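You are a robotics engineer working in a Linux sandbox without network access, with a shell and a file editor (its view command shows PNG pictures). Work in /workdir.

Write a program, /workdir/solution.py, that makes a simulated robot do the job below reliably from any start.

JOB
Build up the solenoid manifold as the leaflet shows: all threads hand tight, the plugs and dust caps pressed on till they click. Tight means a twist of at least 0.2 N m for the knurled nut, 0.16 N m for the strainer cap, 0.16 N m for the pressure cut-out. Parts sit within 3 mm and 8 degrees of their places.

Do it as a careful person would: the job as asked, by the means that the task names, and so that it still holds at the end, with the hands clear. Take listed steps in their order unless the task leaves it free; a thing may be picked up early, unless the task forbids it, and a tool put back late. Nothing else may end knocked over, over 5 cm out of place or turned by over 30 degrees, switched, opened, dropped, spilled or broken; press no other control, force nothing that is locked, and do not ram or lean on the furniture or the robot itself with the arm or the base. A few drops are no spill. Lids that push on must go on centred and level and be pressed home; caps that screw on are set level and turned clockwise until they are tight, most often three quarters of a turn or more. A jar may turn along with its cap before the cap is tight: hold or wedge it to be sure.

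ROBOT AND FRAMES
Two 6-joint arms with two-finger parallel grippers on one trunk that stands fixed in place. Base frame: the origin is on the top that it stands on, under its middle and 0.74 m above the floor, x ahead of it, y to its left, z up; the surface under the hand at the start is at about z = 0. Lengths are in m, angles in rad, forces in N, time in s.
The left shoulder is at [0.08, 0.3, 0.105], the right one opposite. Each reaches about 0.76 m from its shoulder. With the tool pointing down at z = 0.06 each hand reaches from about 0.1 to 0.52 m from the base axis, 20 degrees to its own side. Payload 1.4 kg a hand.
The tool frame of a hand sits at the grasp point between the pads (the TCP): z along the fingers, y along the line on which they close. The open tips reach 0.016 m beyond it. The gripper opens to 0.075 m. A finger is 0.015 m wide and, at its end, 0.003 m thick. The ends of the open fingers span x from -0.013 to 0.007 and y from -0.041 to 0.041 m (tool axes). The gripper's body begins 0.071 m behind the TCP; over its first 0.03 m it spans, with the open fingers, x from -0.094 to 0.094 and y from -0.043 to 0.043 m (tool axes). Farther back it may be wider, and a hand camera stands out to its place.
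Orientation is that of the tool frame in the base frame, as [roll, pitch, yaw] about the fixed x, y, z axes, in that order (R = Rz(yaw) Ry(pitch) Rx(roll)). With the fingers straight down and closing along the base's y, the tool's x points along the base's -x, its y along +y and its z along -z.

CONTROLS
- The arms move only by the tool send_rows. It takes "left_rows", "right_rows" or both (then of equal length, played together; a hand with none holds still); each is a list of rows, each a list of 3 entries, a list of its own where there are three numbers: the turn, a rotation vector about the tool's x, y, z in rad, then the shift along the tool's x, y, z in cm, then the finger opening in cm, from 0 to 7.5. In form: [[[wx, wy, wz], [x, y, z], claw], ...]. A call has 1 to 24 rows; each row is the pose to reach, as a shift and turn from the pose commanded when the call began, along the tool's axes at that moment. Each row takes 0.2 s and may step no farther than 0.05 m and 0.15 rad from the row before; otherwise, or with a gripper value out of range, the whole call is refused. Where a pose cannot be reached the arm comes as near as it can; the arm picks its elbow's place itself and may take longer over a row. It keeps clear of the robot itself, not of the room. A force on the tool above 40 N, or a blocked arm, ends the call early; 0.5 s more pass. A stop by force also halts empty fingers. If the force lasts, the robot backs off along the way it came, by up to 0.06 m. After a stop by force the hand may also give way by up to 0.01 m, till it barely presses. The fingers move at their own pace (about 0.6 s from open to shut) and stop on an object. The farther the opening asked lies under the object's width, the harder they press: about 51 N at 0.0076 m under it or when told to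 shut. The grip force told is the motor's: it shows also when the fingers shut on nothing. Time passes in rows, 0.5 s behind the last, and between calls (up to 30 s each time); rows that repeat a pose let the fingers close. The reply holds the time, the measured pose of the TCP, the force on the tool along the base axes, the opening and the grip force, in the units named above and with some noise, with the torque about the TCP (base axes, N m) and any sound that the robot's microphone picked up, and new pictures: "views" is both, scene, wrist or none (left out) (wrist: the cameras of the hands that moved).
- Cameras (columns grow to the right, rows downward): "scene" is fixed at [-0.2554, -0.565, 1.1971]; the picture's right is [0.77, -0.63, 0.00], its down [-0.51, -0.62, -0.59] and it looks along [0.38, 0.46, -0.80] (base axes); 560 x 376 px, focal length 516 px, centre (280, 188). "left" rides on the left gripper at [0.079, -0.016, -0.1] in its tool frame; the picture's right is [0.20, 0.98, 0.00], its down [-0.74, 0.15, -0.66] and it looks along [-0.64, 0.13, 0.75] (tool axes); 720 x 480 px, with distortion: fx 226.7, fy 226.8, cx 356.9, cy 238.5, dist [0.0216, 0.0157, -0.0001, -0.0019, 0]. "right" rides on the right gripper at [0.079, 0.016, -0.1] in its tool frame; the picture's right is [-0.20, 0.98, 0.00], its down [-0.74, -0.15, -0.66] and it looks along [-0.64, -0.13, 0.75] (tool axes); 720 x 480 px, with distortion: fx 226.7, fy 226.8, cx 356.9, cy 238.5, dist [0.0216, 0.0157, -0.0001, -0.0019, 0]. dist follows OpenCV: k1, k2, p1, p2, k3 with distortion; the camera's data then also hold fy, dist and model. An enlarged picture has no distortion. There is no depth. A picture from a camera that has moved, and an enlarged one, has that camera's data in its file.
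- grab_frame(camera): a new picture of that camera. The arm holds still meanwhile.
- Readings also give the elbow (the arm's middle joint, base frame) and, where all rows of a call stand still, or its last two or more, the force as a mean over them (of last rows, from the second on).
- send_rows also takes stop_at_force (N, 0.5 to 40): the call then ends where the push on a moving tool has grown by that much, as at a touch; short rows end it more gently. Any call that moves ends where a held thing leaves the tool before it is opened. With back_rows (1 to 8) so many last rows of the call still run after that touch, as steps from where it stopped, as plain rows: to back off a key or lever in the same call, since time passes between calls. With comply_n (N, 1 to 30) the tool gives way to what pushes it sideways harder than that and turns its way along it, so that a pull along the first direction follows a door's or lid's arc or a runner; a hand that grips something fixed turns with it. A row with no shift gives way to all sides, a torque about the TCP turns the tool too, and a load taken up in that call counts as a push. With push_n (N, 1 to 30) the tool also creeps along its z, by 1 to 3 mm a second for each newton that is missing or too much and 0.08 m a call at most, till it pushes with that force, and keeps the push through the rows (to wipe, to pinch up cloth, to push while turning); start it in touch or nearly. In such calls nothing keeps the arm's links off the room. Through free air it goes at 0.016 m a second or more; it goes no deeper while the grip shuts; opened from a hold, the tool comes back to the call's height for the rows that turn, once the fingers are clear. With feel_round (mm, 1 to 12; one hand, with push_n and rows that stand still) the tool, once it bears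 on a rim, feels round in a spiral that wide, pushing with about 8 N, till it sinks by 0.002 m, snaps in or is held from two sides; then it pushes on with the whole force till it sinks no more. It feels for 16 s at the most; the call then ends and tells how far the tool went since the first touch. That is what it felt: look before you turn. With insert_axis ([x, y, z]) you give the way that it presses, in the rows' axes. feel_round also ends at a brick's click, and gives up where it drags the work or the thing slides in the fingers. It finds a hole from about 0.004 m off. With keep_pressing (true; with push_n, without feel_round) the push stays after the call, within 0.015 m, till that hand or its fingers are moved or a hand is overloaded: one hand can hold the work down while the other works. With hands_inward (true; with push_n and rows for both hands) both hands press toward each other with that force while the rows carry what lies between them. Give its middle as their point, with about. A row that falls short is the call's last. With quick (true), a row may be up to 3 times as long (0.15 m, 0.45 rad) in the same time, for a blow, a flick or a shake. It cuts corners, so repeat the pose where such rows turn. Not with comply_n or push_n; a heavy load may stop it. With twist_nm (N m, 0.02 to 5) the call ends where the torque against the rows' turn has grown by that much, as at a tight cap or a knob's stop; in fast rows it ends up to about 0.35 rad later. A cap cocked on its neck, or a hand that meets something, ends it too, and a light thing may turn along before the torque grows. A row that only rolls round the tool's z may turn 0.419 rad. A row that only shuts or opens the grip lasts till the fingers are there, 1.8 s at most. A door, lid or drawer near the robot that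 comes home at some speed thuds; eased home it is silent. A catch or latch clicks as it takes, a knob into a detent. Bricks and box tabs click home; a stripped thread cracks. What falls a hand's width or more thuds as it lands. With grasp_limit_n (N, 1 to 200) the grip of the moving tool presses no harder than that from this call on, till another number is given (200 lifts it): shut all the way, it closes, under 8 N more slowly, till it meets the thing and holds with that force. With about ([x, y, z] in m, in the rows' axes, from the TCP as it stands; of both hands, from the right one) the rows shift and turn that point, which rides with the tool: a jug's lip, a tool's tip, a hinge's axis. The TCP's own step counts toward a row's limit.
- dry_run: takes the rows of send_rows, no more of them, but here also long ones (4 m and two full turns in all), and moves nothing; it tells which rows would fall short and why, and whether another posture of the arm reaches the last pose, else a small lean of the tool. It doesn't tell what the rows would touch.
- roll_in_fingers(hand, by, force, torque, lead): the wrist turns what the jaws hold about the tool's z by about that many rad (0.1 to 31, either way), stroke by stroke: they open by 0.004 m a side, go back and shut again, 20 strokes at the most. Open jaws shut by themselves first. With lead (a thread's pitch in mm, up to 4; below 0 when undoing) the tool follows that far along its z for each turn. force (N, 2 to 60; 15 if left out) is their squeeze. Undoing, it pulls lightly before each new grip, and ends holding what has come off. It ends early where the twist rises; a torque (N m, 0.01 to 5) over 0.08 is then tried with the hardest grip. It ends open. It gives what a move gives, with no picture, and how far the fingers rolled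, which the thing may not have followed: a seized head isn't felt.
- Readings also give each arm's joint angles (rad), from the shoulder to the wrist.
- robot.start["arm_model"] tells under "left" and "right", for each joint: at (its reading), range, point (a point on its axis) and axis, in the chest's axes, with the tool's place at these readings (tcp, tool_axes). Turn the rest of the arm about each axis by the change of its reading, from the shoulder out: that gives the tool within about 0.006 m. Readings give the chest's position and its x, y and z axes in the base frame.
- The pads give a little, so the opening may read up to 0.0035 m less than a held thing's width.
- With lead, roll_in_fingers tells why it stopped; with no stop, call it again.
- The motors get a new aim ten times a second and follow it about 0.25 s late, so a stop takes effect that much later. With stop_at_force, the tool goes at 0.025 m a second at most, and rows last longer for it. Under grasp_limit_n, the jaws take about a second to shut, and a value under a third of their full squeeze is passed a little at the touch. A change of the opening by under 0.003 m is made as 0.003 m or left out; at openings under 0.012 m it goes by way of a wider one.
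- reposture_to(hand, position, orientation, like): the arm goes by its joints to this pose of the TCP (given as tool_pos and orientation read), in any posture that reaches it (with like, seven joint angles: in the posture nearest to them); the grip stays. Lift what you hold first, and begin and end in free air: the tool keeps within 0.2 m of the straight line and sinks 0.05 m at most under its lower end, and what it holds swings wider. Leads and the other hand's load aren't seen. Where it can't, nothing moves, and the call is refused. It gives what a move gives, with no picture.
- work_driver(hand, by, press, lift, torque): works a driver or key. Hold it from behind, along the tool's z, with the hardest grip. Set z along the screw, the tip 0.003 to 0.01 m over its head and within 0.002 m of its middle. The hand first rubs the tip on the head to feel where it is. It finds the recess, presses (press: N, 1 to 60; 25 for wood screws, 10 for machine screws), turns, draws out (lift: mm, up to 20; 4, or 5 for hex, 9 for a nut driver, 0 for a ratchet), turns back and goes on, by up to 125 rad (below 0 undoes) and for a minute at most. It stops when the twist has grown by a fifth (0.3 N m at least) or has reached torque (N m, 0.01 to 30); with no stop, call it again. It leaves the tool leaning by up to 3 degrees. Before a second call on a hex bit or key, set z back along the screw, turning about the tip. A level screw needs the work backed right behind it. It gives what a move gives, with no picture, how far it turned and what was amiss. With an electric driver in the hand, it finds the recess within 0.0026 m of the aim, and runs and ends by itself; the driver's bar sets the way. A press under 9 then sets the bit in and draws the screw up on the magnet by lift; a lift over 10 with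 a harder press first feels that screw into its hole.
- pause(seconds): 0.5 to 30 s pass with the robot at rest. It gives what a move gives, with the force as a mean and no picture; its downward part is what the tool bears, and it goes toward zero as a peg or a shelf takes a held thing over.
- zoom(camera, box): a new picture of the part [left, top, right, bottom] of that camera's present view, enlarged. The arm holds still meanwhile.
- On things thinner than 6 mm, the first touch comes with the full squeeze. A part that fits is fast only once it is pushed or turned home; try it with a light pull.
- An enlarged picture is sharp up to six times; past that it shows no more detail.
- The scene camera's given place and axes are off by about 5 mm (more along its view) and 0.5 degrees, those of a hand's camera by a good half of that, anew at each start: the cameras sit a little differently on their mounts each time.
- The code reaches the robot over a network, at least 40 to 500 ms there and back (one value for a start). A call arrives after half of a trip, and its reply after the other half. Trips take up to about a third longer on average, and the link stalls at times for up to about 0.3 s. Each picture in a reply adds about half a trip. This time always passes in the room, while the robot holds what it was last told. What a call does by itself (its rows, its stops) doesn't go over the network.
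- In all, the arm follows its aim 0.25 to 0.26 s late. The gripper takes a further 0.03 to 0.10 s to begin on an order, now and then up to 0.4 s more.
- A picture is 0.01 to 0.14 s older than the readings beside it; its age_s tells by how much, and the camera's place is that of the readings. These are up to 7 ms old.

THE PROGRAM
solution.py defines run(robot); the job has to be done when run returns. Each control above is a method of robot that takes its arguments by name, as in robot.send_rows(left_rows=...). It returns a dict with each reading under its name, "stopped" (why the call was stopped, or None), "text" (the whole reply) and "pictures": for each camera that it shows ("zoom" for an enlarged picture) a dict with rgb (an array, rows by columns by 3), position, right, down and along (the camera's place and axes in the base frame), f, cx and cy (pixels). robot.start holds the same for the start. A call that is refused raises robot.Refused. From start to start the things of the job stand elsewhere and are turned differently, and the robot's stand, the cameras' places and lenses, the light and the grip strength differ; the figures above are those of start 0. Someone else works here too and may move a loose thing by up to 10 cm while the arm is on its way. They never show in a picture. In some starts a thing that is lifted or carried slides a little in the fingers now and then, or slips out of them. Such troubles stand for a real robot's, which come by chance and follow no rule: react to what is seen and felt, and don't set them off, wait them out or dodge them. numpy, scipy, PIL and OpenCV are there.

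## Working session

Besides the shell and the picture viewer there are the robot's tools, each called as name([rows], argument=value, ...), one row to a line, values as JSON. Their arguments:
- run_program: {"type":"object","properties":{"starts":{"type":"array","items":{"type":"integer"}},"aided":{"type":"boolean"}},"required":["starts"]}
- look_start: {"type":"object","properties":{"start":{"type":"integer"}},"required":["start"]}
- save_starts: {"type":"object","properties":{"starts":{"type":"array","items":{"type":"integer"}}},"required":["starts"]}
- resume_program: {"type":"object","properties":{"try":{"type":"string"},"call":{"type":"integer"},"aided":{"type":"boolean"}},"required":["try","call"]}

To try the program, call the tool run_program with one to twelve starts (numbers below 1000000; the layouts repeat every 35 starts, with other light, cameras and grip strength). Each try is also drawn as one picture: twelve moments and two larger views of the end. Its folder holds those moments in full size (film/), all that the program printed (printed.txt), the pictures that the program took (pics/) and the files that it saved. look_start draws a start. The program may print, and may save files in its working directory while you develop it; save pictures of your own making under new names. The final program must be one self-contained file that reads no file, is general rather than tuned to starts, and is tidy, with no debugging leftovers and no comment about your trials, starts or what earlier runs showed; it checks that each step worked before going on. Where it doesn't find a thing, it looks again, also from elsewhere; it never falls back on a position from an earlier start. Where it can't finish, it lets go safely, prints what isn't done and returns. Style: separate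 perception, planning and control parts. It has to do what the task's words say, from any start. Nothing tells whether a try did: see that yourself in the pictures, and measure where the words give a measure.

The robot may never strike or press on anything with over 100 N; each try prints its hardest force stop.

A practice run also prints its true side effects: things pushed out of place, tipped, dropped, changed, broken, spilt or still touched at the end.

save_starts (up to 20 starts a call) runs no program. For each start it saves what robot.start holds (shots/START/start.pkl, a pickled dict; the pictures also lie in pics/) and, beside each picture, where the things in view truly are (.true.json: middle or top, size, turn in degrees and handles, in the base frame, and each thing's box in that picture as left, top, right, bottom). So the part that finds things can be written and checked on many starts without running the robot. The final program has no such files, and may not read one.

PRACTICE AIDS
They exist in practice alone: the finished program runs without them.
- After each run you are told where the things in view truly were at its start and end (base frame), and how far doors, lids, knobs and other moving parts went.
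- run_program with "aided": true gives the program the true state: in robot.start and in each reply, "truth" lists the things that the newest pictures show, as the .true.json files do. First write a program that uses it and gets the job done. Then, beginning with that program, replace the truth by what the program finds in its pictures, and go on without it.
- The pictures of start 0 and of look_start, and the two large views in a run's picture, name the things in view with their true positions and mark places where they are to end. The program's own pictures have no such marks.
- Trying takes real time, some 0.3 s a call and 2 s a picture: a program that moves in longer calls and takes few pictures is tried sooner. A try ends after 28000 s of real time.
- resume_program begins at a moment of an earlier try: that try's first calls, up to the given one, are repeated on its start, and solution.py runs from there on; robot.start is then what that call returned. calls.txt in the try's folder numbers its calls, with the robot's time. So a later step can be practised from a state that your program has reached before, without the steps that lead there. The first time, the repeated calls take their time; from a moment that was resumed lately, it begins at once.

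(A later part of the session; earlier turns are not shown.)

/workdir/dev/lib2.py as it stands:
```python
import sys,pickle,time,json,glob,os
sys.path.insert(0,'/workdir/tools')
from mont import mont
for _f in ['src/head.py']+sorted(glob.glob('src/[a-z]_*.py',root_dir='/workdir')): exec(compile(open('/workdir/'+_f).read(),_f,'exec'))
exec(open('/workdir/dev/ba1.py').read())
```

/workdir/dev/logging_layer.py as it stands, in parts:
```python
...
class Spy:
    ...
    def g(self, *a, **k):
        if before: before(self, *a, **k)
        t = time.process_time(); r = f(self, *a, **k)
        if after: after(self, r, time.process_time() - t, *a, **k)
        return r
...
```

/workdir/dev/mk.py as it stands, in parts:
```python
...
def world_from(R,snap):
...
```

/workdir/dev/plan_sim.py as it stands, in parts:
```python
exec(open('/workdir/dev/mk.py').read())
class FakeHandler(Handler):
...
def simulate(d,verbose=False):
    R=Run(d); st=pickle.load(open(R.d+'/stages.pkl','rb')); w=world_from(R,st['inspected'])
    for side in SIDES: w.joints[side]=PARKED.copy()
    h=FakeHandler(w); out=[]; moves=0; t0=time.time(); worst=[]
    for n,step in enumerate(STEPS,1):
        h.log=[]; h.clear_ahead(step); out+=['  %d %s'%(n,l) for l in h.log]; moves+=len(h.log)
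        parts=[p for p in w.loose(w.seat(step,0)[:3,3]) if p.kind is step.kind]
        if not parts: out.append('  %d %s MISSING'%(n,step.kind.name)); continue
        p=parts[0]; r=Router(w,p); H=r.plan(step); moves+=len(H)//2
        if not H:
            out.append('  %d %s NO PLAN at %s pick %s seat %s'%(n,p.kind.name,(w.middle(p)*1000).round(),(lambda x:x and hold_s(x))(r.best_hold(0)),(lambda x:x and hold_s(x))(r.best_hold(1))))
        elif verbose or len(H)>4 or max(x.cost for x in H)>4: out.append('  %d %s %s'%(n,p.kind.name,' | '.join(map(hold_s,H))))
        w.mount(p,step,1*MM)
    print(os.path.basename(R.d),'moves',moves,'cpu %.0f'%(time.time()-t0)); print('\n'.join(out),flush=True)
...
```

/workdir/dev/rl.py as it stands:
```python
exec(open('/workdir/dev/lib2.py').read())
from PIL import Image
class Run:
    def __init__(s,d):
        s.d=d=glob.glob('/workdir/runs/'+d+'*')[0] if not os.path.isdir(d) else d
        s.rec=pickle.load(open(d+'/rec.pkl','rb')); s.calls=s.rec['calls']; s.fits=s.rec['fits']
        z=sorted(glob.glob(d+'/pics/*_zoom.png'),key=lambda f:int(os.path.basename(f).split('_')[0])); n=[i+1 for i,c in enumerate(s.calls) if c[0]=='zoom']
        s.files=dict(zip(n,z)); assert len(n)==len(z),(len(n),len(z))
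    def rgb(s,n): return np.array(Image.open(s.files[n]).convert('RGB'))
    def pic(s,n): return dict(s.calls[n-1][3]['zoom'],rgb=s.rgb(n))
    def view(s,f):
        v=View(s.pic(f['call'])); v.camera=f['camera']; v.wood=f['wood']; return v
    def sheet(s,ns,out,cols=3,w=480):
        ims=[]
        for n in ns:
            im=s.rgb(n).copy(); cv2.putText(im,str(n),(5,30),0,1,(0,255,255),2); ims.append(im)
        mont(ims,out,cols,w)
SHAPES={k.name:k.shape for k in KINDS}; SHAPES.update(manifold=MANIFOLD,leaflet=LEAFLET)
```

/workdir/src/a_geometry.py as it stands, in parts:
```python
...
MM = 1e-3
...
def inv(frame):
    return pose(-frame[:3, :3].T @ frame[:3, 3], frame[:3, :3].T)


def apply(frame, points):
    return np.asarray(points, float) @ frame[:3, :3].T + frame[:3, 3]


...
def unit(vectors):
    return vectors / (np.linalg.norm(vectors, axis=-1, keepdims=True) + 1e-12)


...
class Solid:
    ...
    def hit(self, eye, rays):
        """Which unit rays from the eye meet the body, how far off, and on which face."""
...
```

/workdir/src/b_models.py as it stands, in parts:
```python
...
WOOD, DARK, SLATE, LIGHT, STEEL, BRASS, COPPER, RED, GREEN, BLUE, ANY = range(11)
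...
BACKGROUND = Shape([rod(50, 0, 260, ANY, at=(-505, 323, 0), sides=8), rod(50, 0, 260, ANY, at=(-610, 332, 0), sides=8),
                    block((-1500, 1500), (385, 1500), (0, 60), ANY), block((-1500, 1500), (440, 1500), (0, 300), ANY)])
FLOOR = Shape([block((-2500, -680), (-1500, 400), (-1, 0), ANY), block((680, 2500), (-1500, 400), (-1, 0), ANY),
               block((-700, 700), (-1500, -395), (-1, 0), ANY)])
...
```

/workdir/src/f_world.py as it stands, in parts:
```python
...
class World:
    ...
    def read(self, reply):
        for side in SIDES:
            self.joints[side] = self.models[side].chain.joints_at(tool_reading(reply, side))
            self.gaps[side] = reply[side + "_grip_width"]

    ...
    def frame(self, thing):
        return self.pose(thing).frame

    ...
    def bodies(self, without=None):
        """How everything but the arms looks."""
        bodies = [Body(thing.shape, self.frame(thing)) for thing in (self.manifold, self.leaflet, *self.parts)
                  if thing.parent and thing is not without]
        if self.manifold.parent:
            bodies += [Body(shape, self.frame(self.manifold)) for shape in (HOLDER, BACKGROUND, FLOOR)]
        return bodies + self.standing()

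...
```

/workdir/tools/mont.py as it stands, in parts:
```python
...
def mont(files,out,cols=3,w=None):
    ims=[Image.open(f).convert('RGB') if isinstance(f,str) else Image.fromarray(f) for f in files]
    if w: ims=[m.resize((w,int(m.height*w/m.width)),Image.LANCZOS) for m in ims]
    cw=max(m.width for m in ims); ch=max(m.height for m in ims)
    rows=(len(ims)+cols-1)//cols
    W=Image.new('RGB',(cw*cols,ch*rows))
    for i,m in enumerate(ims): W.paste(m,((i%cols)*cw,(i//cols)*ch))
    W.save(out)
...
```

View /tmp/leaf.png

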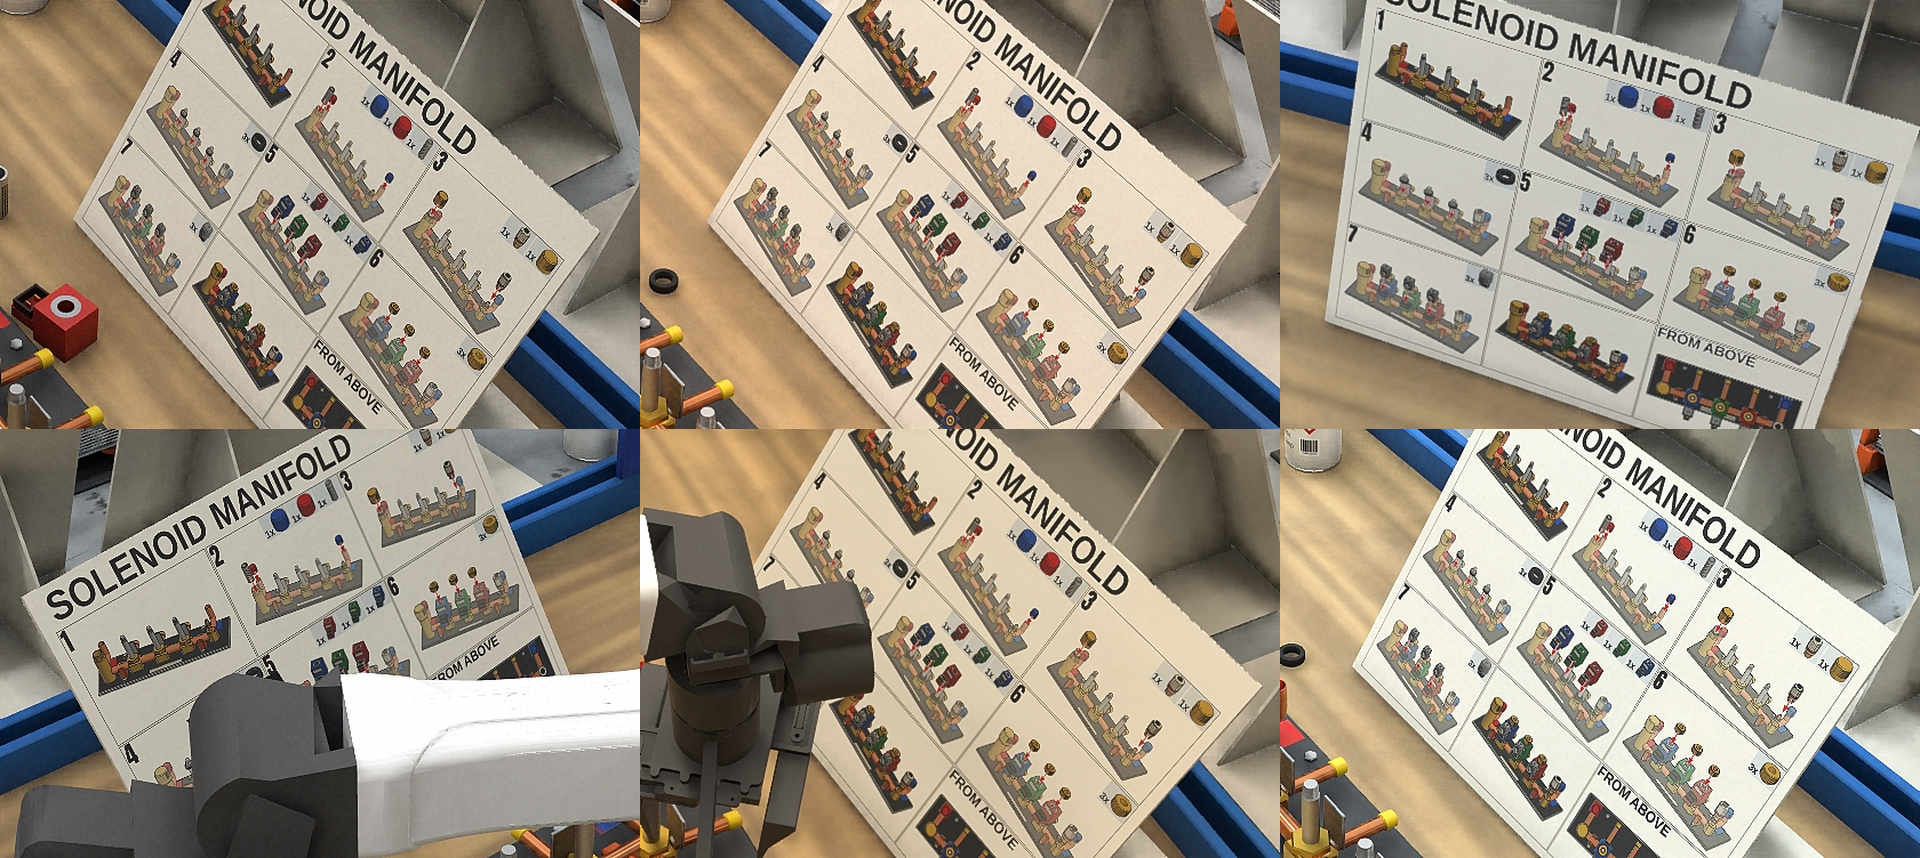

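run_program(starts=[1,2,3,7,8,9,10,11,12,13,14,15], aided=true)

```text
start 1: the program ran to its end; ended at 260 s after 131 calls; force stops 0; side effects: none; picture: runs/024_start1/film.png
truly, at the start (base frame, m): seal ring middle [0.477, 0.228, 0.004], turned -22.0 degrees; valve coil middle [0.575, 0.507, 0.02], turned -57.0 degrees; seal ring middle [0.236, 0.226, 0.004], turned 49.0 degrees; valve coil middle [0.142, 0.558, 0.02], turned 123.0 degrees; seal ring middle [0.376, 0.484, 0.004], turned -51.0 degrees; valve coil middle [0.275, 0.318, 0.02], turned 66.0 degrees; mesh strainer middle [0.305, 0.449, 0.024], turned 103.0 degrees; knurled nut middle [0.178, -0.14, 0.008], turned -155.0 degrees; coil plug middle [0.316, -0.234, 0.013], turned -144.0 degrees; coil plug middle [0.142, -0.005, 0.013], turned -18.0 degrees; knurled nut middle [0.376, -0.401, 0.008], turned -133.0 degrees; coil plug middle [0.314, -0.302, 0.013], turned -42.0 degrees; strainer cap middle [0.423, 0.404, 0.014], turned -5.0 degrees; pressure cut-out middle [0.235, 0.019, 0.013], turned -163.0 degrees; dust cap middle [0.4, -0.187, 0.008], turned 125.0 degrees; plug holder middle [0.261, -0.215, 0.011], turned -99.0 degrees
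truly, at the end (base frame, m): seal ring middle [0.477, 0.228, 0.004], turned -22.0 degrees; valve coil middle [0.575, 0.507, 0.02], turned -57.0 degrees; seal ring middle [0.236, 0.226, 0.004], turned 49.0 degrees; valve coil middle [0.142, 0.558, 0.02], turned 123.0 degrees; seal ring middle [0.376, 0.484, 0.004], turned -51.0 degrees; valve coil middle [0.275, 0.318, 0.02], turned 66.0 degrees; mesh strainer middle [0.305, 0.449, 0.024], turned 103.0 degrees; knurled nut middle [0.178, -0.14, 0.008], turned -155.0 degrees; coil plug middle [0.316, -0.234, 0.013], turned -144.0 degrees; coil plug middle [0.142, -0.005, 0.013], turned -18.0 degrees; knurled nut middle [0.376, -0.401, 0.008], turned -133.0 degrees; coil plug middle [0.314, -0.302, 0.013], turned -42.0 degrees; strainer cap middle [0.423, 0.404, 0.014], turned -5.0 degrees; pressure cut-out middle [0.235, 0.019, 0.013], turned -163.0 degrees; dust cap middle [0.4, -0.187, 0.008], turned 125.0 degrees; plug holder middle [0.261, -0.215, 0.011], turned -99.0 degrees
prepared 139s missing []
inspected; missing []
end 260s cpu 77

start 2: the program ran to its end; ended at 183 s after 102 calls; force stops 0; side effects: none; picture: runs/024_start2/film.png
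truly, at the start (base frame, m): seal ring middle [0.233, 0.61, 0.004], turned -48.0 degrees; valve coil middle [0.295, 0.448, 0.02], turned 114.0 degrees; seal ring middle [0.558, 0.517, 0.004], turned 151.0 degrees; valve coil middle [0.15, 0.525, 0.02], turned 3.0 degrees; seal ring middle [0.328, 0.585, 0.004], turned -102.0 degrees; valve coil middle [0.2, 0.368, 0.02], turned -135.0 degrees; mesh strainer middle [0.611, 0.567, 0.024], turned 114.0 degrees; knurled nut middle [0.14, -0.125, 0.008], turned -72.0 degrees; coil plug middle [0.269, 0.009, 0.013], turned -157.0 degrees; knurled nut middle [0.227, 0.178, 0.008], turned 137.0 degrees; coil plug middle [0.245, -0.174, 0.013], turned 155.0 degrees; knurled nut middle [0.407, -0.074, 0.008], turned 119.0 degrees; coil plug middle [0.405, -0.248, 0.013], turned -47.0 degrees; strainer cap middle [0.293, 0.314, 0.014], turned 75.0 degrees; pressure cut-out middle [0.231, 0.248, 0.013], turned -81.0 degrees; dust cap middle [0.59, -0.128, 0.008], turned -147.0 degrees
truly, at the end (base frame, m): seal ring middle [0.233, 0.61, 0.004], turned -48.0 degrees; valve coil middle [0.295, 0.448, 0.02], turned 114.0 degrees; seal ring middle [0.558, 0.517, 0.004], turned 151.0 degrees; valve coil middle [0.15, 0.525, 0.02], turned 3.0 degrees; seal ring middle [0.328, 0.585, 0.004], turned -102.0 degrees; valve coil middle [0.2, 0.368, 0.02], turned -135.0 degrees; mesh strainer middle [0.611, 0.567, 0.024], turned 114.0 degrees; knurled nut middle [0.14, -0.125, 0.008], turned -72.0 degrees; coil plug middle [0.269, 0.009, 0.013], turned -157.0 degrees; knurled nut middle [0.227, 0.178, 0.008], turned 137.0 degrees; coil plug middle [0.245, -0.174, 0.013], turned 155.0 degrees; knurled nut middle [0.407, -0.074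, 0.008], turned 119.0 degrees; coil plug middle [0.405, -0.248, 0.013], turned -47.0 degrees; strainer cap middle [0.293, 0.314, 0.014], turned 75.0 degrees; pressure cut-out middle [0.231, 0.248, 0.013], turned -81.0 degrees; dust cap middle [0.59, -0.128, 0.008], turned -147.0 degrees
prepared 68s missing []
inspected; missing []
end 182s cpu 64

start 3: the program ran to its end; ended at 371 s after 187 calls; force stops 0; side effects: none; picture: runs/024_start3/film.png
truly, at the start (base frame, m): seal ring middle [0.274, 0.461, 0.004], turned -28.0 degrees; valve coil middle [0.202, 0.47, 0.02], turned 125.0 degrees; seal ring middle [0.315, 0.598, 0.004], turned -174.0 degrees; valve coil middle [0.393, 0.547, 0.02], turned -90.0 degrees; seal ring middle [0.575, 0.459, 0.004], turned -145.0 degrees; valve coil middle [0.356, 0.686, 0.02], turned -19.0 degrees; mesh strainer middle [0.121, 0.547, 0.024], turned 9.0 degrees; knurled nut middle [0.345, -0.172, 0.008], turned 38.0 degrees; coil plug middle [0.367, -0.096, 0.013], turned -11.0 degrees; coil plug middle [0.227, 0.123, 0.013], turned 161.0 degrees; knurled nut middle [0.287, -0.289, 0.008], turned -98.0 degrees; coil plug middle [0.154, -0.197, 0.013], turned 166.0 degrees; strainer cap middle [0.203, 0.263, 0.014], turned -29.0 degrees; pressure cut-out middle [0.215, -0.055, 0.013], turned -76.0 degrees; dust cap middle [0.055, -0.087, 0.008], turned 156.0 degrees; dust cap middle [0.143, -0.157, 0.008], turned 84.0 degrees
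truly, at the end (base frame, m): seal ring middle [0.274, 0.461, 0.004], turned -28.0 degrees; valve coil middle [0.202, 0.47, 0.02], turned 125.0 degrees; seal ring middle [0.315, 0.598, 0.004], turned -174.0 degrees; valve coil middle [0.393, 0.547, 0.02], turned -90.0 degrees; seal ring middle [0.575, 0.459, 0.004], turned -145.0 degrees; valve coil middle [0.356, 0.686, 0.02], turned -19.0 degrees; mesh strainer middle [0.121, 0.547, 0.024], turned 9.0 degrees; knurled nut middle [0.345, -0.172, 0.008], turned 38.0 degrees; coil plug middle [0.367, -0.096, 0.013], turned -11.0 degrees; knurled nut middle [0.194, 0.192, 0.008], turned 52.0 degrees; coil plug middle [0.227, 0.123, 0.013], turned 161.0 degrees; knurled nut middle [0.287, -0.289, 0.008], turned -98.0 degrees; coil plug middle [0.224, -0.237, 0.013], turned -164.0 degrees; strainer cap middle [0.203, 0.263, 0.014], turned -29.0 degrees; dust cap middle [0.055, -0.087, 0.008], turned 156.0 degrees; dust cap middle [0.143, -0.157, 0.008], turned 84.0 degrees
prepared 227s missing ['knurled nut']
inspected; missing ['coil plug']
end 370s cpu 105

start 7: the program ran to its end; ended at 219 s after 108 calls; force stops 0; side effects: none; picture: runs/024_start7/film.png
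truly, at the start (base frame, m): seal ring middle [0.104, 0.0, 0.004], turned -85.0 degrees; valve coil middle [0.063, -0.133, 0.02], turned -33.0 degrees; valve coil middle [0.224, 0.316, 0.02], turned -169.0 degrees; seal ring middle [0.161, -0.012, 0.004], turned -9.0 degrees; valve coil middle [0.234, 0.215, 0.02], turned 106.0 degrees; mesh strainer middle [0.229, 0.11, 0.024], turned 137.0 degrees; knurled nut middle [0.291, -0.522, 0.008], turned 103.0 degrees; coil plug middle [0.231, -0.338, 0.013], turned -107.0 degrees; knurled nut middle [0.511, -0.527, 0.008], turned 128.0 degrees; coil plug middle [0.285, -0.445, 0.013], turned -20.0 degrees; knurled nut middle [0.146, -0.286, 0.008], turned -26.0 degrees; coil plug middle [0.454, -0.26, 0.013], turned -128.0 degrees; strainer cap middle [0.11, 0.197, 0.014], turned -178.0 degrees; pressure cut-out middle [0.429, -0.43, 0.013], turned 11.0 degrees; dust cap middle [0.236, -0.228, 0.008], turned 7.0 degrees; dust cap middle [0.228, -0.548, 0.008], turned -12.0 degrees
truly, at the end (base frame, m): valve coil middle [0.063, -0.133, 0.02], turned -33.0 degrees; seal ring middle [0.228, -0.046, 0.004], turned 147.0 degrees; valve coil middle [0.224, 0.316, 0.02], turned -169.0 degrees; valve coil middle [0.234, 0.215, 0.02], turned 106.0 degrees; mesh strainer middle [0.229, 0.11, 0.024], turned 137.0 degrees; knurled nut middle [0.291, -0.522, 0.008], turned 103.0 degrees; coil plug middle [0.231, -0.338, 0.013], turned -107.0 degrees; knurled nut middle [0.511, -0.527, 0.008], turned 128.0 degrees; coil plug middle [0.285, -0.445, 0.013], turned -20.0 degrees; knurled nut middle [0.146, -0.286, 0.008], turned -26.0 degrees; coil plug middle [0.454, -0.26, 0.013], turned -128.0 degrees; strainer cap middle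 [0.11, 0.197, 0.014], turned -178.0 degrees; pressure cut-out middle [0.429, -0.43, 0.013], turned 11.0 degrees; dust cap middle [0.236, -0.228, 0.008], turned 7.0 degrees; plug holder middle [0.348, -0.457, 0.011], turned -82.0 degrees; oil bottle middle [0.584, 0.502, 0.065], turned -90.0 degrees
prepared 102s missing []
inspected; missing []
end 219s cpu 69

start 8: the program ran to its end; ended at 236 s after 130 calls; force stops 0; side effects: none; picture: runs/024_start8/film.png
truly, at the start (base frame, m): seal ring middle [0.313, 0.324, 0.004], turned 5.0 degrees; valve coil middle [0.236, 0.032, 0.02], turned 149.0 degrees; seal ring middle [0.126, 0.159, 0.004], turned -172.0 degrees; valve coil middle [0.399, 0.198, 0.02], turned -169.0 degrees; seal ring middle [0.205, 0.103, 0.004], turned 122.0 degrees; valve coil middle [0.307, 0.184, 0.02], turned 72.0 degrees; knurled nut middle [0.239, -0.07, 0.008], turned -127.0 degrees; coil plug middle [0.402, -0.261, 0.021], turned 62.0 degrees; knurled nut middle [0.221, -0.446, 0.008], turned 28.0 degrees; coil plug middle [0.454, -0.505, 0.013], turned 135.0 degrees; knurled nut middle [0.591, -0.374, 0.008], turned 80.0 degrees; coil plug middle [0.278, -0.296, 0.013], turned 51.0 degrees; strainer cap middle [0.435, 0.286, 0.014], turned -136.0 degrees; pressure cut-out middle [0.237, -0.218, 0.013], turned 106.0 degrees; dust cap middle [0.448, -0.279, 0.008], turned -12.0 degrees; dust cap middle [0.266, -0.35, 0.008], turned 179.0 degrees
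truly, at the end (base frame, m): seal ring middle [0.313, 0.324, 0.004], turned 5.0 degrees; valve coil middle [0.236, 0.032, 0.02], turned 149.0 degrees; valve coil middle [0.399, 0.198, 0.02], turned -169.0 degrees; valve coil middle [0.308, 0.281, 0.02], turned 73.0 degrees; mesh strainer middle [0.577, 0.206, 0.024], turned 163.0 degrees; knurled nut middle [0.239, -0.07, 0.008], turned -127.0 degrees; coil plug middle [0.402, -0.261, 0.021], turned 62.0 degrees; knurled nut middle [0.221, -0.446, 0.008], turned 28.0 degrees; coil plug middle [0.454, -0.505, 0.013], turned 135.0 degrees; knurled nut middle [0.591, -0.374, 0.008], turned 80.0 degrees; coil plug middle [0.278, -0.296, 0.013], turned 51.0 degrees; strainer cap middle [0.435, 0.286, 0.014], turned -136.0 degrees; pressure cut-out middle [0.237, -0.218, 0.013], turned 106.0 degrees; dust cap middle [0.448, -0.279, 0.008], turned -12.0 degrees; dust cap middle [0.266, -0.35, 0.008], turned 179.0 degrees; plug holder middle [0.359, -0.375, 0.011], turned -89.0 degrees
prepared 117s missing []
inspected; missing ['red coil']
end 236s cpu 83

start 9: the program ran to its end; ended at 230 s after 114 calls; force stops 0; side effects: none; picture: runs/024_start9/film.png
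truly, at the start (base frame, m): seal ring middle [0.24, -0.157, 0.004], turned 64.0 degrees; valve coil middle [0.089, 0.049, 0.02], turned 34.0 degrees; seal ring middle [0.248, 0.354, 0.004], turned 99.0 degrees; valve coil middle [0.295, 0.251, 0.02], turned 180.0 degrees; seal ring middle [0.329, 0.174, 0.004], turned 176.0 degrees; valve coil middle [0.181, 0.383, 0.02], turned 16.0 degrees; mesh strainer middle [0.473, -0.045, 0.024], turned 168.0 degrees; knurled nut middle [0.631, -0.333, 0.008], turned -147.0 degrees; coil plug middle [0.521, -0.278, 0.013], turned 96.0 degrees; knurled nut middle [0.333, -0.415, 0.008], turned -174.0 degrees; coil plug middle [0.368, -0.238, 0.021], turned -78.0 degrees; knurled nut middle [0.379, -0.515, 0.008], turned -160.0 degrees; coil plug middle [0.25, -0.04, 0.013], turned 86.0 degrees; strainer cap middle [0.066, 0.131, 0.014], turned 83.0 degrees; pressure cut-out middle [0.263, -0.311, 0.013], turned 68.0 degrees; dust cap middle [0.221, -0.019, 0.008], turned 27.0 degrees
truly, at the end (base frame, m): seal ring middle [0.24, -0.157, 0.004], turned 64.0 degrees; valve coil middle [0.089, 0.049, 0.02], turned 34.0 degrees; seal ring middle [0.248, 0.354, 0.004], turned 99.0 degrees; valve coil middle [0.295, 0.251, 0.02], turned 180.0 degrees; seal ring middle [0.329, 0.174, 0.004], turned 176.0 degrees; valve coil middle [0.181, 0.383, 0.02], turned 16.0 degrees; mesh strainer middle [0.473, -0.045, 0.024], turned 168.0 degrees; knurled nut middle [0.631, -0.333, 0.008], turned -147.0 degrees; coil plug middle [0.521, -0.278, 0.013], turned 96.0 degrees; knurled nut middle [0.333, -0.415, 0.008], turned -174.0 degrees; coil plug middle [0.368, -0.238, 0.021], turned -78.0 degrees; knurled nut middle [0.379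, -0.515, 0.008], turned -160.0 degrees; coil plug middle [0.25, -0.04, 0.013], turned 86.0 degrees; strainer cap middle [0.066, 0.131, 0.014], turned 83.0 degrees; pressure cut-out middle [0.263, -0.311, 0.013], turned 68.0 degrees; dust cap middle [0.221, -0.019, 0.008], turned 27.0 degrees
prepared 77s missing []
inspected; missing []
end 230s cpu 76

start 10: the program ran to its end; ended at 180 s after 112 calls; force stops 0; side effects: none; picture: runs/024_start10/film.png
truly, at the start (base frame, m): seal ring middle [0.397, 0.295, 0.004], turned -165.0 degrees; valve coil middle [0.485, 0.367, 0.02], turned -4.0 degrees; seal ring middle [0.314, 0.254, 0.004], turned -101.0 degrees; valve coil middle [0.223, 0.258, 0.02], turned -29.0 degrees; seal ring middle [0.503, 0.246, 0.004], turned -137.0 degrees; valve coil middle [0.223, 0.381, 0.02], turned 77.0 degrees; mesh strainer middle [0.156, 0.008, 0.024], turned -102.0 degrees; knurled nut middle [0.481, -0.414, 0.008], turned 118.0 degrees; coil plug middle [0.33, -0.431, 0.013], turned -44.0 degrees; knurled nut middle [0.234, -0.212, 0.008], turned -8.0 degrees; coil plug middle [0.301, -0.194, 0.013], turned 149.0 degrees; knurled nut middle [0.164, -0.206, 0.008], turned -127.0 degrees; coil plug middle [0.26, -0.418, 0.013], turned 77.0 degrees; strainer cap middle [0.236, -0.016, 0.014], turned 106.0 degrees; pressure cut-out middle [0.233, -0.12, 0.013], turned 51.0 degrees; dust cap middle [0.609, -0.428, 0.008], turned 58.0 degrees
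truly, at the end (base frame, m): seal ring middle [0.397, 0.295, 0.004], turned -165.0 degrees; valve coil middle [0.485, 0.367, 0.02], turned -4.0 degrees; seal ring middle [0.314, 0.254, 0.004], turned -101.0 degrees; valve coil middle [0.223, 0.258, 0.02], turned -29.0 degrees; seal ring middle [0.503, 0.246, 0.004], turned -137.0 degrees; valve coil middle [0.223, 0.381, 0.02], turned 77.0 degrees; mesh strainer middle [0.156, 0.008, 0.024], turned -102.0 degrees; knurled nut middle [0.481, -0.414, 0.008], turned 118.0 degrees; coil plug middle [0.33, -0.431, 0.013], turned -44.0 degrees; knurled nut middle [0.234, -0.212, 0.008], turned -8.0 degrees; coil plug middle [0.301, -0.194, 0.013], turned 149.0 degrees; knurled nut middle [0.164, -0.206, 0.008], turned -127.0 degrees; coil plug middle [0.26, -0.418, 0.013], turned 77.0 degrees; strainer cap middle [0.236, -0.016, 0.014], turned 106.0 degrees; pressure cut-out middle [0.233, -0.12, 0.013], turned 51.0 degrees; dust cap middle [0.609, -0.428, 0.008], turned 58.0 degrees
prepared 69s missing []
inspected; missing []
end 180s cpu 61

start 11: the program ran to its end; ended at 218 s after 104 calls; force stops 0; side effects: none; picture: runs/024_start11/film.png
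truly, at the start (base frame, m): seal ring middle [0.293, 0.129, 0.004], turned -33.0 degrees; valve coil middle [0.307, 0.32, 0.02], turned 58.0 degrees; seal ring middle [0.543, 0.54, 0.004], turned -162.0 degrees; valve coil middle [0.334, 0.675, 0.02], turned -95.0 degrees; seal ring middle [0.549, 0.388, 0.004], turned -58.0 degrees; valve coil middle [0.331, 0.481, 0.02], turned -164.0 degrees; mesh strainer middle [0.638, 0.517, 0.024], turned -7.0 degrees; knurled nut middle [0.366, -0.231, 0.008], turned -115.0 degrees; coil plug middle [0.459, 0.04, 0.013], turned 52.0 degrees; knurled nut middle [0.26, 0.053, 0.008], turned 136.0 degrees; coil plug middle [0.283, 0.062, 0.013], turned -155.0 degrees; knurled nut middle [0.226, 0.132, 0.008], turned -158.0 degrees; coil plug middle [0.415, -0.11, 0.013], turned -92.0 degrees; strainer cap middle [0.46, 0.699, 0.014], turned -171.0 degrees; pressure cut-out middle [0.491, 0.226, 0.013], turned -65.0 degrees; dust cap middle [0.213, -0.139, 0.008], turned 60.0 degrees
truly, at the end (base frame, m): seal ring middle [0.293, 0.129, 0.004], turned -33.0 degrees; valve coil middle [0.307, 0.32, 0.02], turned 58.0 degrees; seal ring middle [0.543, 0.54, 0.004], turned -162.0 degrees; valve coil middle [0.334, 0.675, 0.02], turned -95.0 degrees; seal ring middle [0.549, 0.388, 0.004], turned -58.0 degrees; valve coil middle [0.331, 0.481, 0.02], turned -164.0 degrees; mesh strainer middle [0.638, 0.517, 0.024], turned -7.0 degrees; knurled nut middle [0.366, -0.231, 0.008], turned -115.0 degrees; coil plug middle [0.459, 0.04, 0.013], turned 52.0 degrees; knurled nut middle [0.26, 0.053, 0.008], turned 136.0 degrees; coil plug middle [0.283, 0.062, 0.013], turned -155.0 degrees; knurled nut middle [0.226, 0.132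, 0.008], turned -158.0 degrees; coil plug middle [0.415, -0.11, 0.013], turned -92.0 degrees; strainer cap middle [0.46, 0.699, 0.014], turned -171.0 degrees; pressure cut-out middle [0.491, 0.226, 0.013], turned -65.0 degrees; dust cap middle [0.213, -0.139, 0.008], turned 60.0 degrees
prepared 82s missing []
inspected; missing []
end 218s cpu 69

start 12: the program ran to its end; ended at 185 s after 107 calls; force stops 0; side effects: none; picture: runs/024_start12/film.png
truly, at the start (base frame, m): valve coil middle [0.33, 0.618, 0.02], turned 86.0 degrees; seal ring middle [0.436, 0.681, 0.004], turned 26.0 degrees; valve coil middle [0.558, 0.521, 0.02], turned 139.0 degrees; seal ring middle [0.537, 0.631, 0.004], turned -39.0 degrees; valve coil middle [0.134, 0.488, 0.02], turned -29.0 degrees; mesh strainer middle [0.495, 0.735, 0.024], turned -66.0 degrees; knurled nut middle [0.336, 0.312, 0.008], turned -129.0 degrees; coil plug middle [0.193, 0.258, 0.013], turned -40.0 degrees; knurled nut middle [0.43, -0.047, 0.008], turned 168.0 degrees; coil plug middle [0.464, 0.064, 0.013], turned -1.0 degrees; knurled nut middle [0.49, -0.115, 0.008], turned 3.0 degrees; coil plug middle [0.174, 0.024, 0.013], turned 58.0 degrees; strainer cap middle [0.239, 0.44, 0.014], turned 108.0 degrees; pressure cut-out middle [0.158, -0.155, 0.013], turned -78.0 degrees; dust cap middle [0.251, 0.17, 0.008], turned 140.0 degrees; dust cap middle [0.217, -0.068, 0.008], turned 36.0 degrees
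truly, at the end (base frame, m): seal ring middle [0.336, 0.709, 0.004], turned 24.0 degrees; valve coil middle [0.33, 0.618, 0.02], turned 86.0 degrees; seal ring middle [0.436, 0.681, 0.004], turned 26.0 degrees; valve coil middle [0.558, 0.521, 0.02], turned 139.0 degrees; seal ring middle [0.537, 0.631, 0.004], turned -39.0 degrees; valve coil middle [0.205, 0.55, 0.02], turned -30.0 degrees; mesh strainer middle [0.495, 0.735, 0.024], turned -66.0 degrees; knurled nut middle [0.336, 0.312, 0.008], turned -129.0 degrees; coil plug middle [0.193, 0.258, 0.013], turned -40.0 degrees; knurled nut middle [0.43, -0.047, 0.008], turned 168.0 degrees; coil plug middle [0.464, 0.064, 0.013], turned -1.0 degrees; knurled nut middle [0.49, -0.115, 0.008], turned 3.0 degrees; coil plug middle [0.174, 0.024, 0.013], turned 58.0 degrees; strainer cap middle [0.239, 0.44, 0.014], turned 108.0 degrees; pressure cut-out middle [0.158, -0.155, 0.013], turned -78.0 degrees; dust cap middle [0.251, 0.17, 0.008], turned 140.0 degrees
prepared 71s missing []
inspected; missing ['red coil']
end 185s cpu 63

start 13: the program ran to its end; ended at 312 s after 147 calls; force stops 0; side effects: none; picture: runs/024_start13/film.png
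truly, at the start (base frame, m): valve coil middle [0.508, 0.222, 0.02], turned 151.0 degrees; seal ring middle [0.328, 0.371, 0.004], turned -149.0 degrees; valve coil middle [0.507, 0.617, 0.02], turned 132.0 degrees; seal ring middle [0.253, 0.574, 0.004], turned 44.0 degrees; valve coil middle [0.475, 0.504, 0.02], turned 42.0 degrees; mesh strainer middle [0.528, 0.69, 0.024], turned -124.0 degrees; knurled nut middle [0.041, -0.092, 0.008], turned -47.0 degrees; coil plug middle [0.399, 0.331, 0.016], turned 168.0 degrees; knurled nut middle [0.126, 0.003, 0.008], turned -49.0 degrees; coil plug middle [0.3, 0.184, 0.014], turned 143.0 degrees; knurled nut middle [0.281, -0.047, 0.008], turned -33.0 degrees; coil plug middle [0.132, -0.112, 0.013], turned -121.0 degrees; strainer cap middle [0.348, 0.463, 0.014], turned -61.0 degrees; pressure cut-out middle [0.316, 0.022, 0.013], turned -40.0 degrees; dust cap middle [0.352, -0.055, 0.008], turned -15.0 degrees; dust cap middle [0.258, 0.293, 0.008], turned 140.0 degrees
truly, at the end (base frame, m): valve coil middle [0.508, 0.222, 0.02], turned 151.0 degrees; seal ring middle [0.328, 0.371, 0.004], turned -149.0 degrees; valve coil middle [0.507, 0.617, 0.02], turned 132.0 degrees; seal ring middle [0.253, 0.574, 0.004], turned 44.0 degrees; valve coil middle [0.475, 0.504, 0.02], turned 42.0 degrees; mesh strainer middle [0.528, 0.69, 0.024], turned -124.0 degrees; knurled nut middle [0.041, -0.092, 0.008], turned -47.0 degrees; coil plug middle [0.399, 0.331, 0.016], turned 168.0 degrees; knurled nut middle [0.126, 0.003, 0.008], turned -49.0 degrees; coil plug middle [0.3, 0.184, 0.014], turned 143.0 degrees; coil plug middle [0.132, -0.112, 0.013], turned -121.0 degrees; strainer cap middle [0.348,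 0.463, 0.014], turned -61.0 degrees; pressure cut-out middle [0.316, 0.022, 0.013], turned -40.0 degrees; dust cap middle [0.352, -0.055, 0.008], turned -15.0 degrees; dust cap middle [0.258, 0.293, 0.008], turned 140.0 degrees; plug holder middle [0.205, -0.015, 0.011], turned -122.0 degrees
prepared 186s missing ['strainer cap']
inspected; missing []
end 311s cpu 112

start 14: the program ran to its end; ended at 276 s after 132 calls; force stops 0; side effects: none; picture: runs/024_start14/film.png
truly, at the start (base frame, m): seal ring middle [0.347, 0.421, 0.004], turned -25.0 degrees; valve coil middle [0.351, 0.242, 0.02], turned 66.0 degrees; seal ring middle [0.244, 0.282, 0.004], turned -94.0 degrees; valve coil middle [0.187, 0.361, 0.02], turned -53.0 degrees; seal ring middle [0.023, 0.143, 0.004], turned 168.0 degrees; valve coil middle [0.475, 0.269, 0.02], turned -52.0 degrees; mesh strainer middle [0.421, 0.407, 0.024], turned 46.0 degrees; knurled nut middle [0.069, -0.092, 0.008], turned 129.0 degrees; coil plug middle [0.451, -0.004, 0.013], turned 13.0 degrees; knurled nut middle [0.24, -0.081, 0.008], turned -77.0 degrees; coil plug middle [0.174, -0.314, 0.013], turned -16.0 degrees; knurled nut middle [0.234, -0.164, 0.008], turned -158.0 degrees; coil plug middle [0.213, -0.407, 0.013], turned -4.0 degrees; strainer cap middle [0.233, 0.083, 0.014], turned 46.0 degrees; pressure cut-out middle [0.458, -0.093, 0.013], turned -131.0 degrees; dust cap middle [0.304, -0.55, 0.008], turned -52.0 degrees
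truly, at the end (base frame, m): seal ring middle [0.347, 0.421, 0.004], turned -25.0 degrees; valve coil middle [0.351, 0.242, 0.02], turned 66.0 degrees; valve coil middle [0.187, 0.361, 0.02], turned -53.0 degrees; seal ring middle [0.023, 0.143, 0.004], turned 168.0 degrees; valve coil middle [0.475, 0.269, 0.02], turned -52.0 degrees; mesh strainer middle [0.421, 0.407, 0.024], turned 46.0 degrees; knurled nut middle [0.069, -0.092, 0.008], turned 129.0 degrees; coil plug middle [0.451, -0.004, 0.013], turned 13.0 degrees; knurled nut middle [0.24, -0.081, 0.008], turned -77.0 degrees; coil plug middle [0.174, -0.314, 0.013], turned -16.0 degrees; knurled nut middle [0.234, -0.164, 0.008], turned -158.0 degrees; coil plug middle [0.213, -0.407, 0.013], turned -4.0 degrees; strainer cap middle [0.233, 0.083, 0.014], turned 46.0 degrees; pressure cut-out middle [0.458, -0.093, 0.013], turned -131.0 degrees; dust cap middle [0.304, -0.55, 0.008], turned -52.0 degrees; dust cap middle [0.355, -0.418, 0.008], turned 132.0 degrees
prepared 139s missing []
inspected; missing []
end 275s cpu 64

start 15: the program ran to its end; ended at 315 s after 144 calls; force stops 0; side effects: none; picture: runs/024_start15/film.png
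truly, at the start (base frame, m): seal ring middle [0.535, 0.392, 0.004], turned -109.0 degrees; valve coil middle [0.398, 0.481, 0.02], turned 97.0 degrees; seal ring middle [0.399, 0.373, 0.004], turned -82.0 degrees; valve coil middle [0.134, 0.466, 0.02], turned 58.0 degrees; seal ring middle [0.463, 0.121, 0.004], turned 178.0 degrees; valve coil middle [0.231, 0.232, 0.02], turned 86.0 degrees; mesh strainer middle [0.254, 0.403, 0.024], turned 158.0 degrees; knurled nut middle [0.138, 0.169, 0.008], turned -54.0 degrees; knurled nut middle [0.505, -0.305, 0.008], turned 87.0 degrees; coil plug middle [0.464, -0.006, 0.013], turned 126.0 degrees; knurled nut middle [0.232, 0.135, 0.008], turned 150.0 degrees; coil plug middle [0.21, -0.058, 0.013], turned 55.0 degrees; strainer cap middle [0.478, 0.063, 0.014], turned -55.0 degrees; pressure cut-out middle [0.351, -0.27, 0.013], turned 120.0 degrees; dust cap middle [0.158, 0.097, 0.008], turned -63.0 degrees; dust cap middle [0.117, -0.128, 0.008], turned 127.0 degrees
truly, at the end (base frame, m): seal ring middle [0.535, 0.392, 0.004], turned -109.0 degrees; valve coil middle [0.398, 0.481, 0.02], turned 97.0 degrees; seal ring middle [0.399, 0.373, 0.004], turned -82.0 degrees; valve coil middle [0.134, 0.466, 0.02], turned 58.0 degrees; seal ring middle [0.463, 0.121, 0.004], turned 178.0 degrees; valve coil middle [0.231, 0.232, 0.02], turned 86.0 degrees; mesh strainer middle [0.254, 0.403, 0.024], turned 158.0 degrees; knurled nut middle [0.138, 0.169, 0.008], turned -54.0 degrees; coil plug middle [0.216, -0.297, 0.013], turned 30.0 degrees; knurled nut middle [0.505, -0.305, 0.008], turned 87.0 degrees; coil plug middle [0.464, -0.006, 0.013], turned 126.0 degrees; knurled nut middle [0.232, 0.135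, 0.008], turned 150.0 degrees; coil plug middle [0.21, -0.058, 0.013], turned 55.0 degrees; strainer cap middle [0.478, 0.063, 0.014], turned -55.0 degrees; pressure cut-out middle [0.351, -0.27, 0.013], turned 120.0 degrees; dust cap middle [0.158, 0.097, 0.008], turned -63.0 degrees
prepared 174s missing []
inspected; missing []
end 314s cpu 78
```

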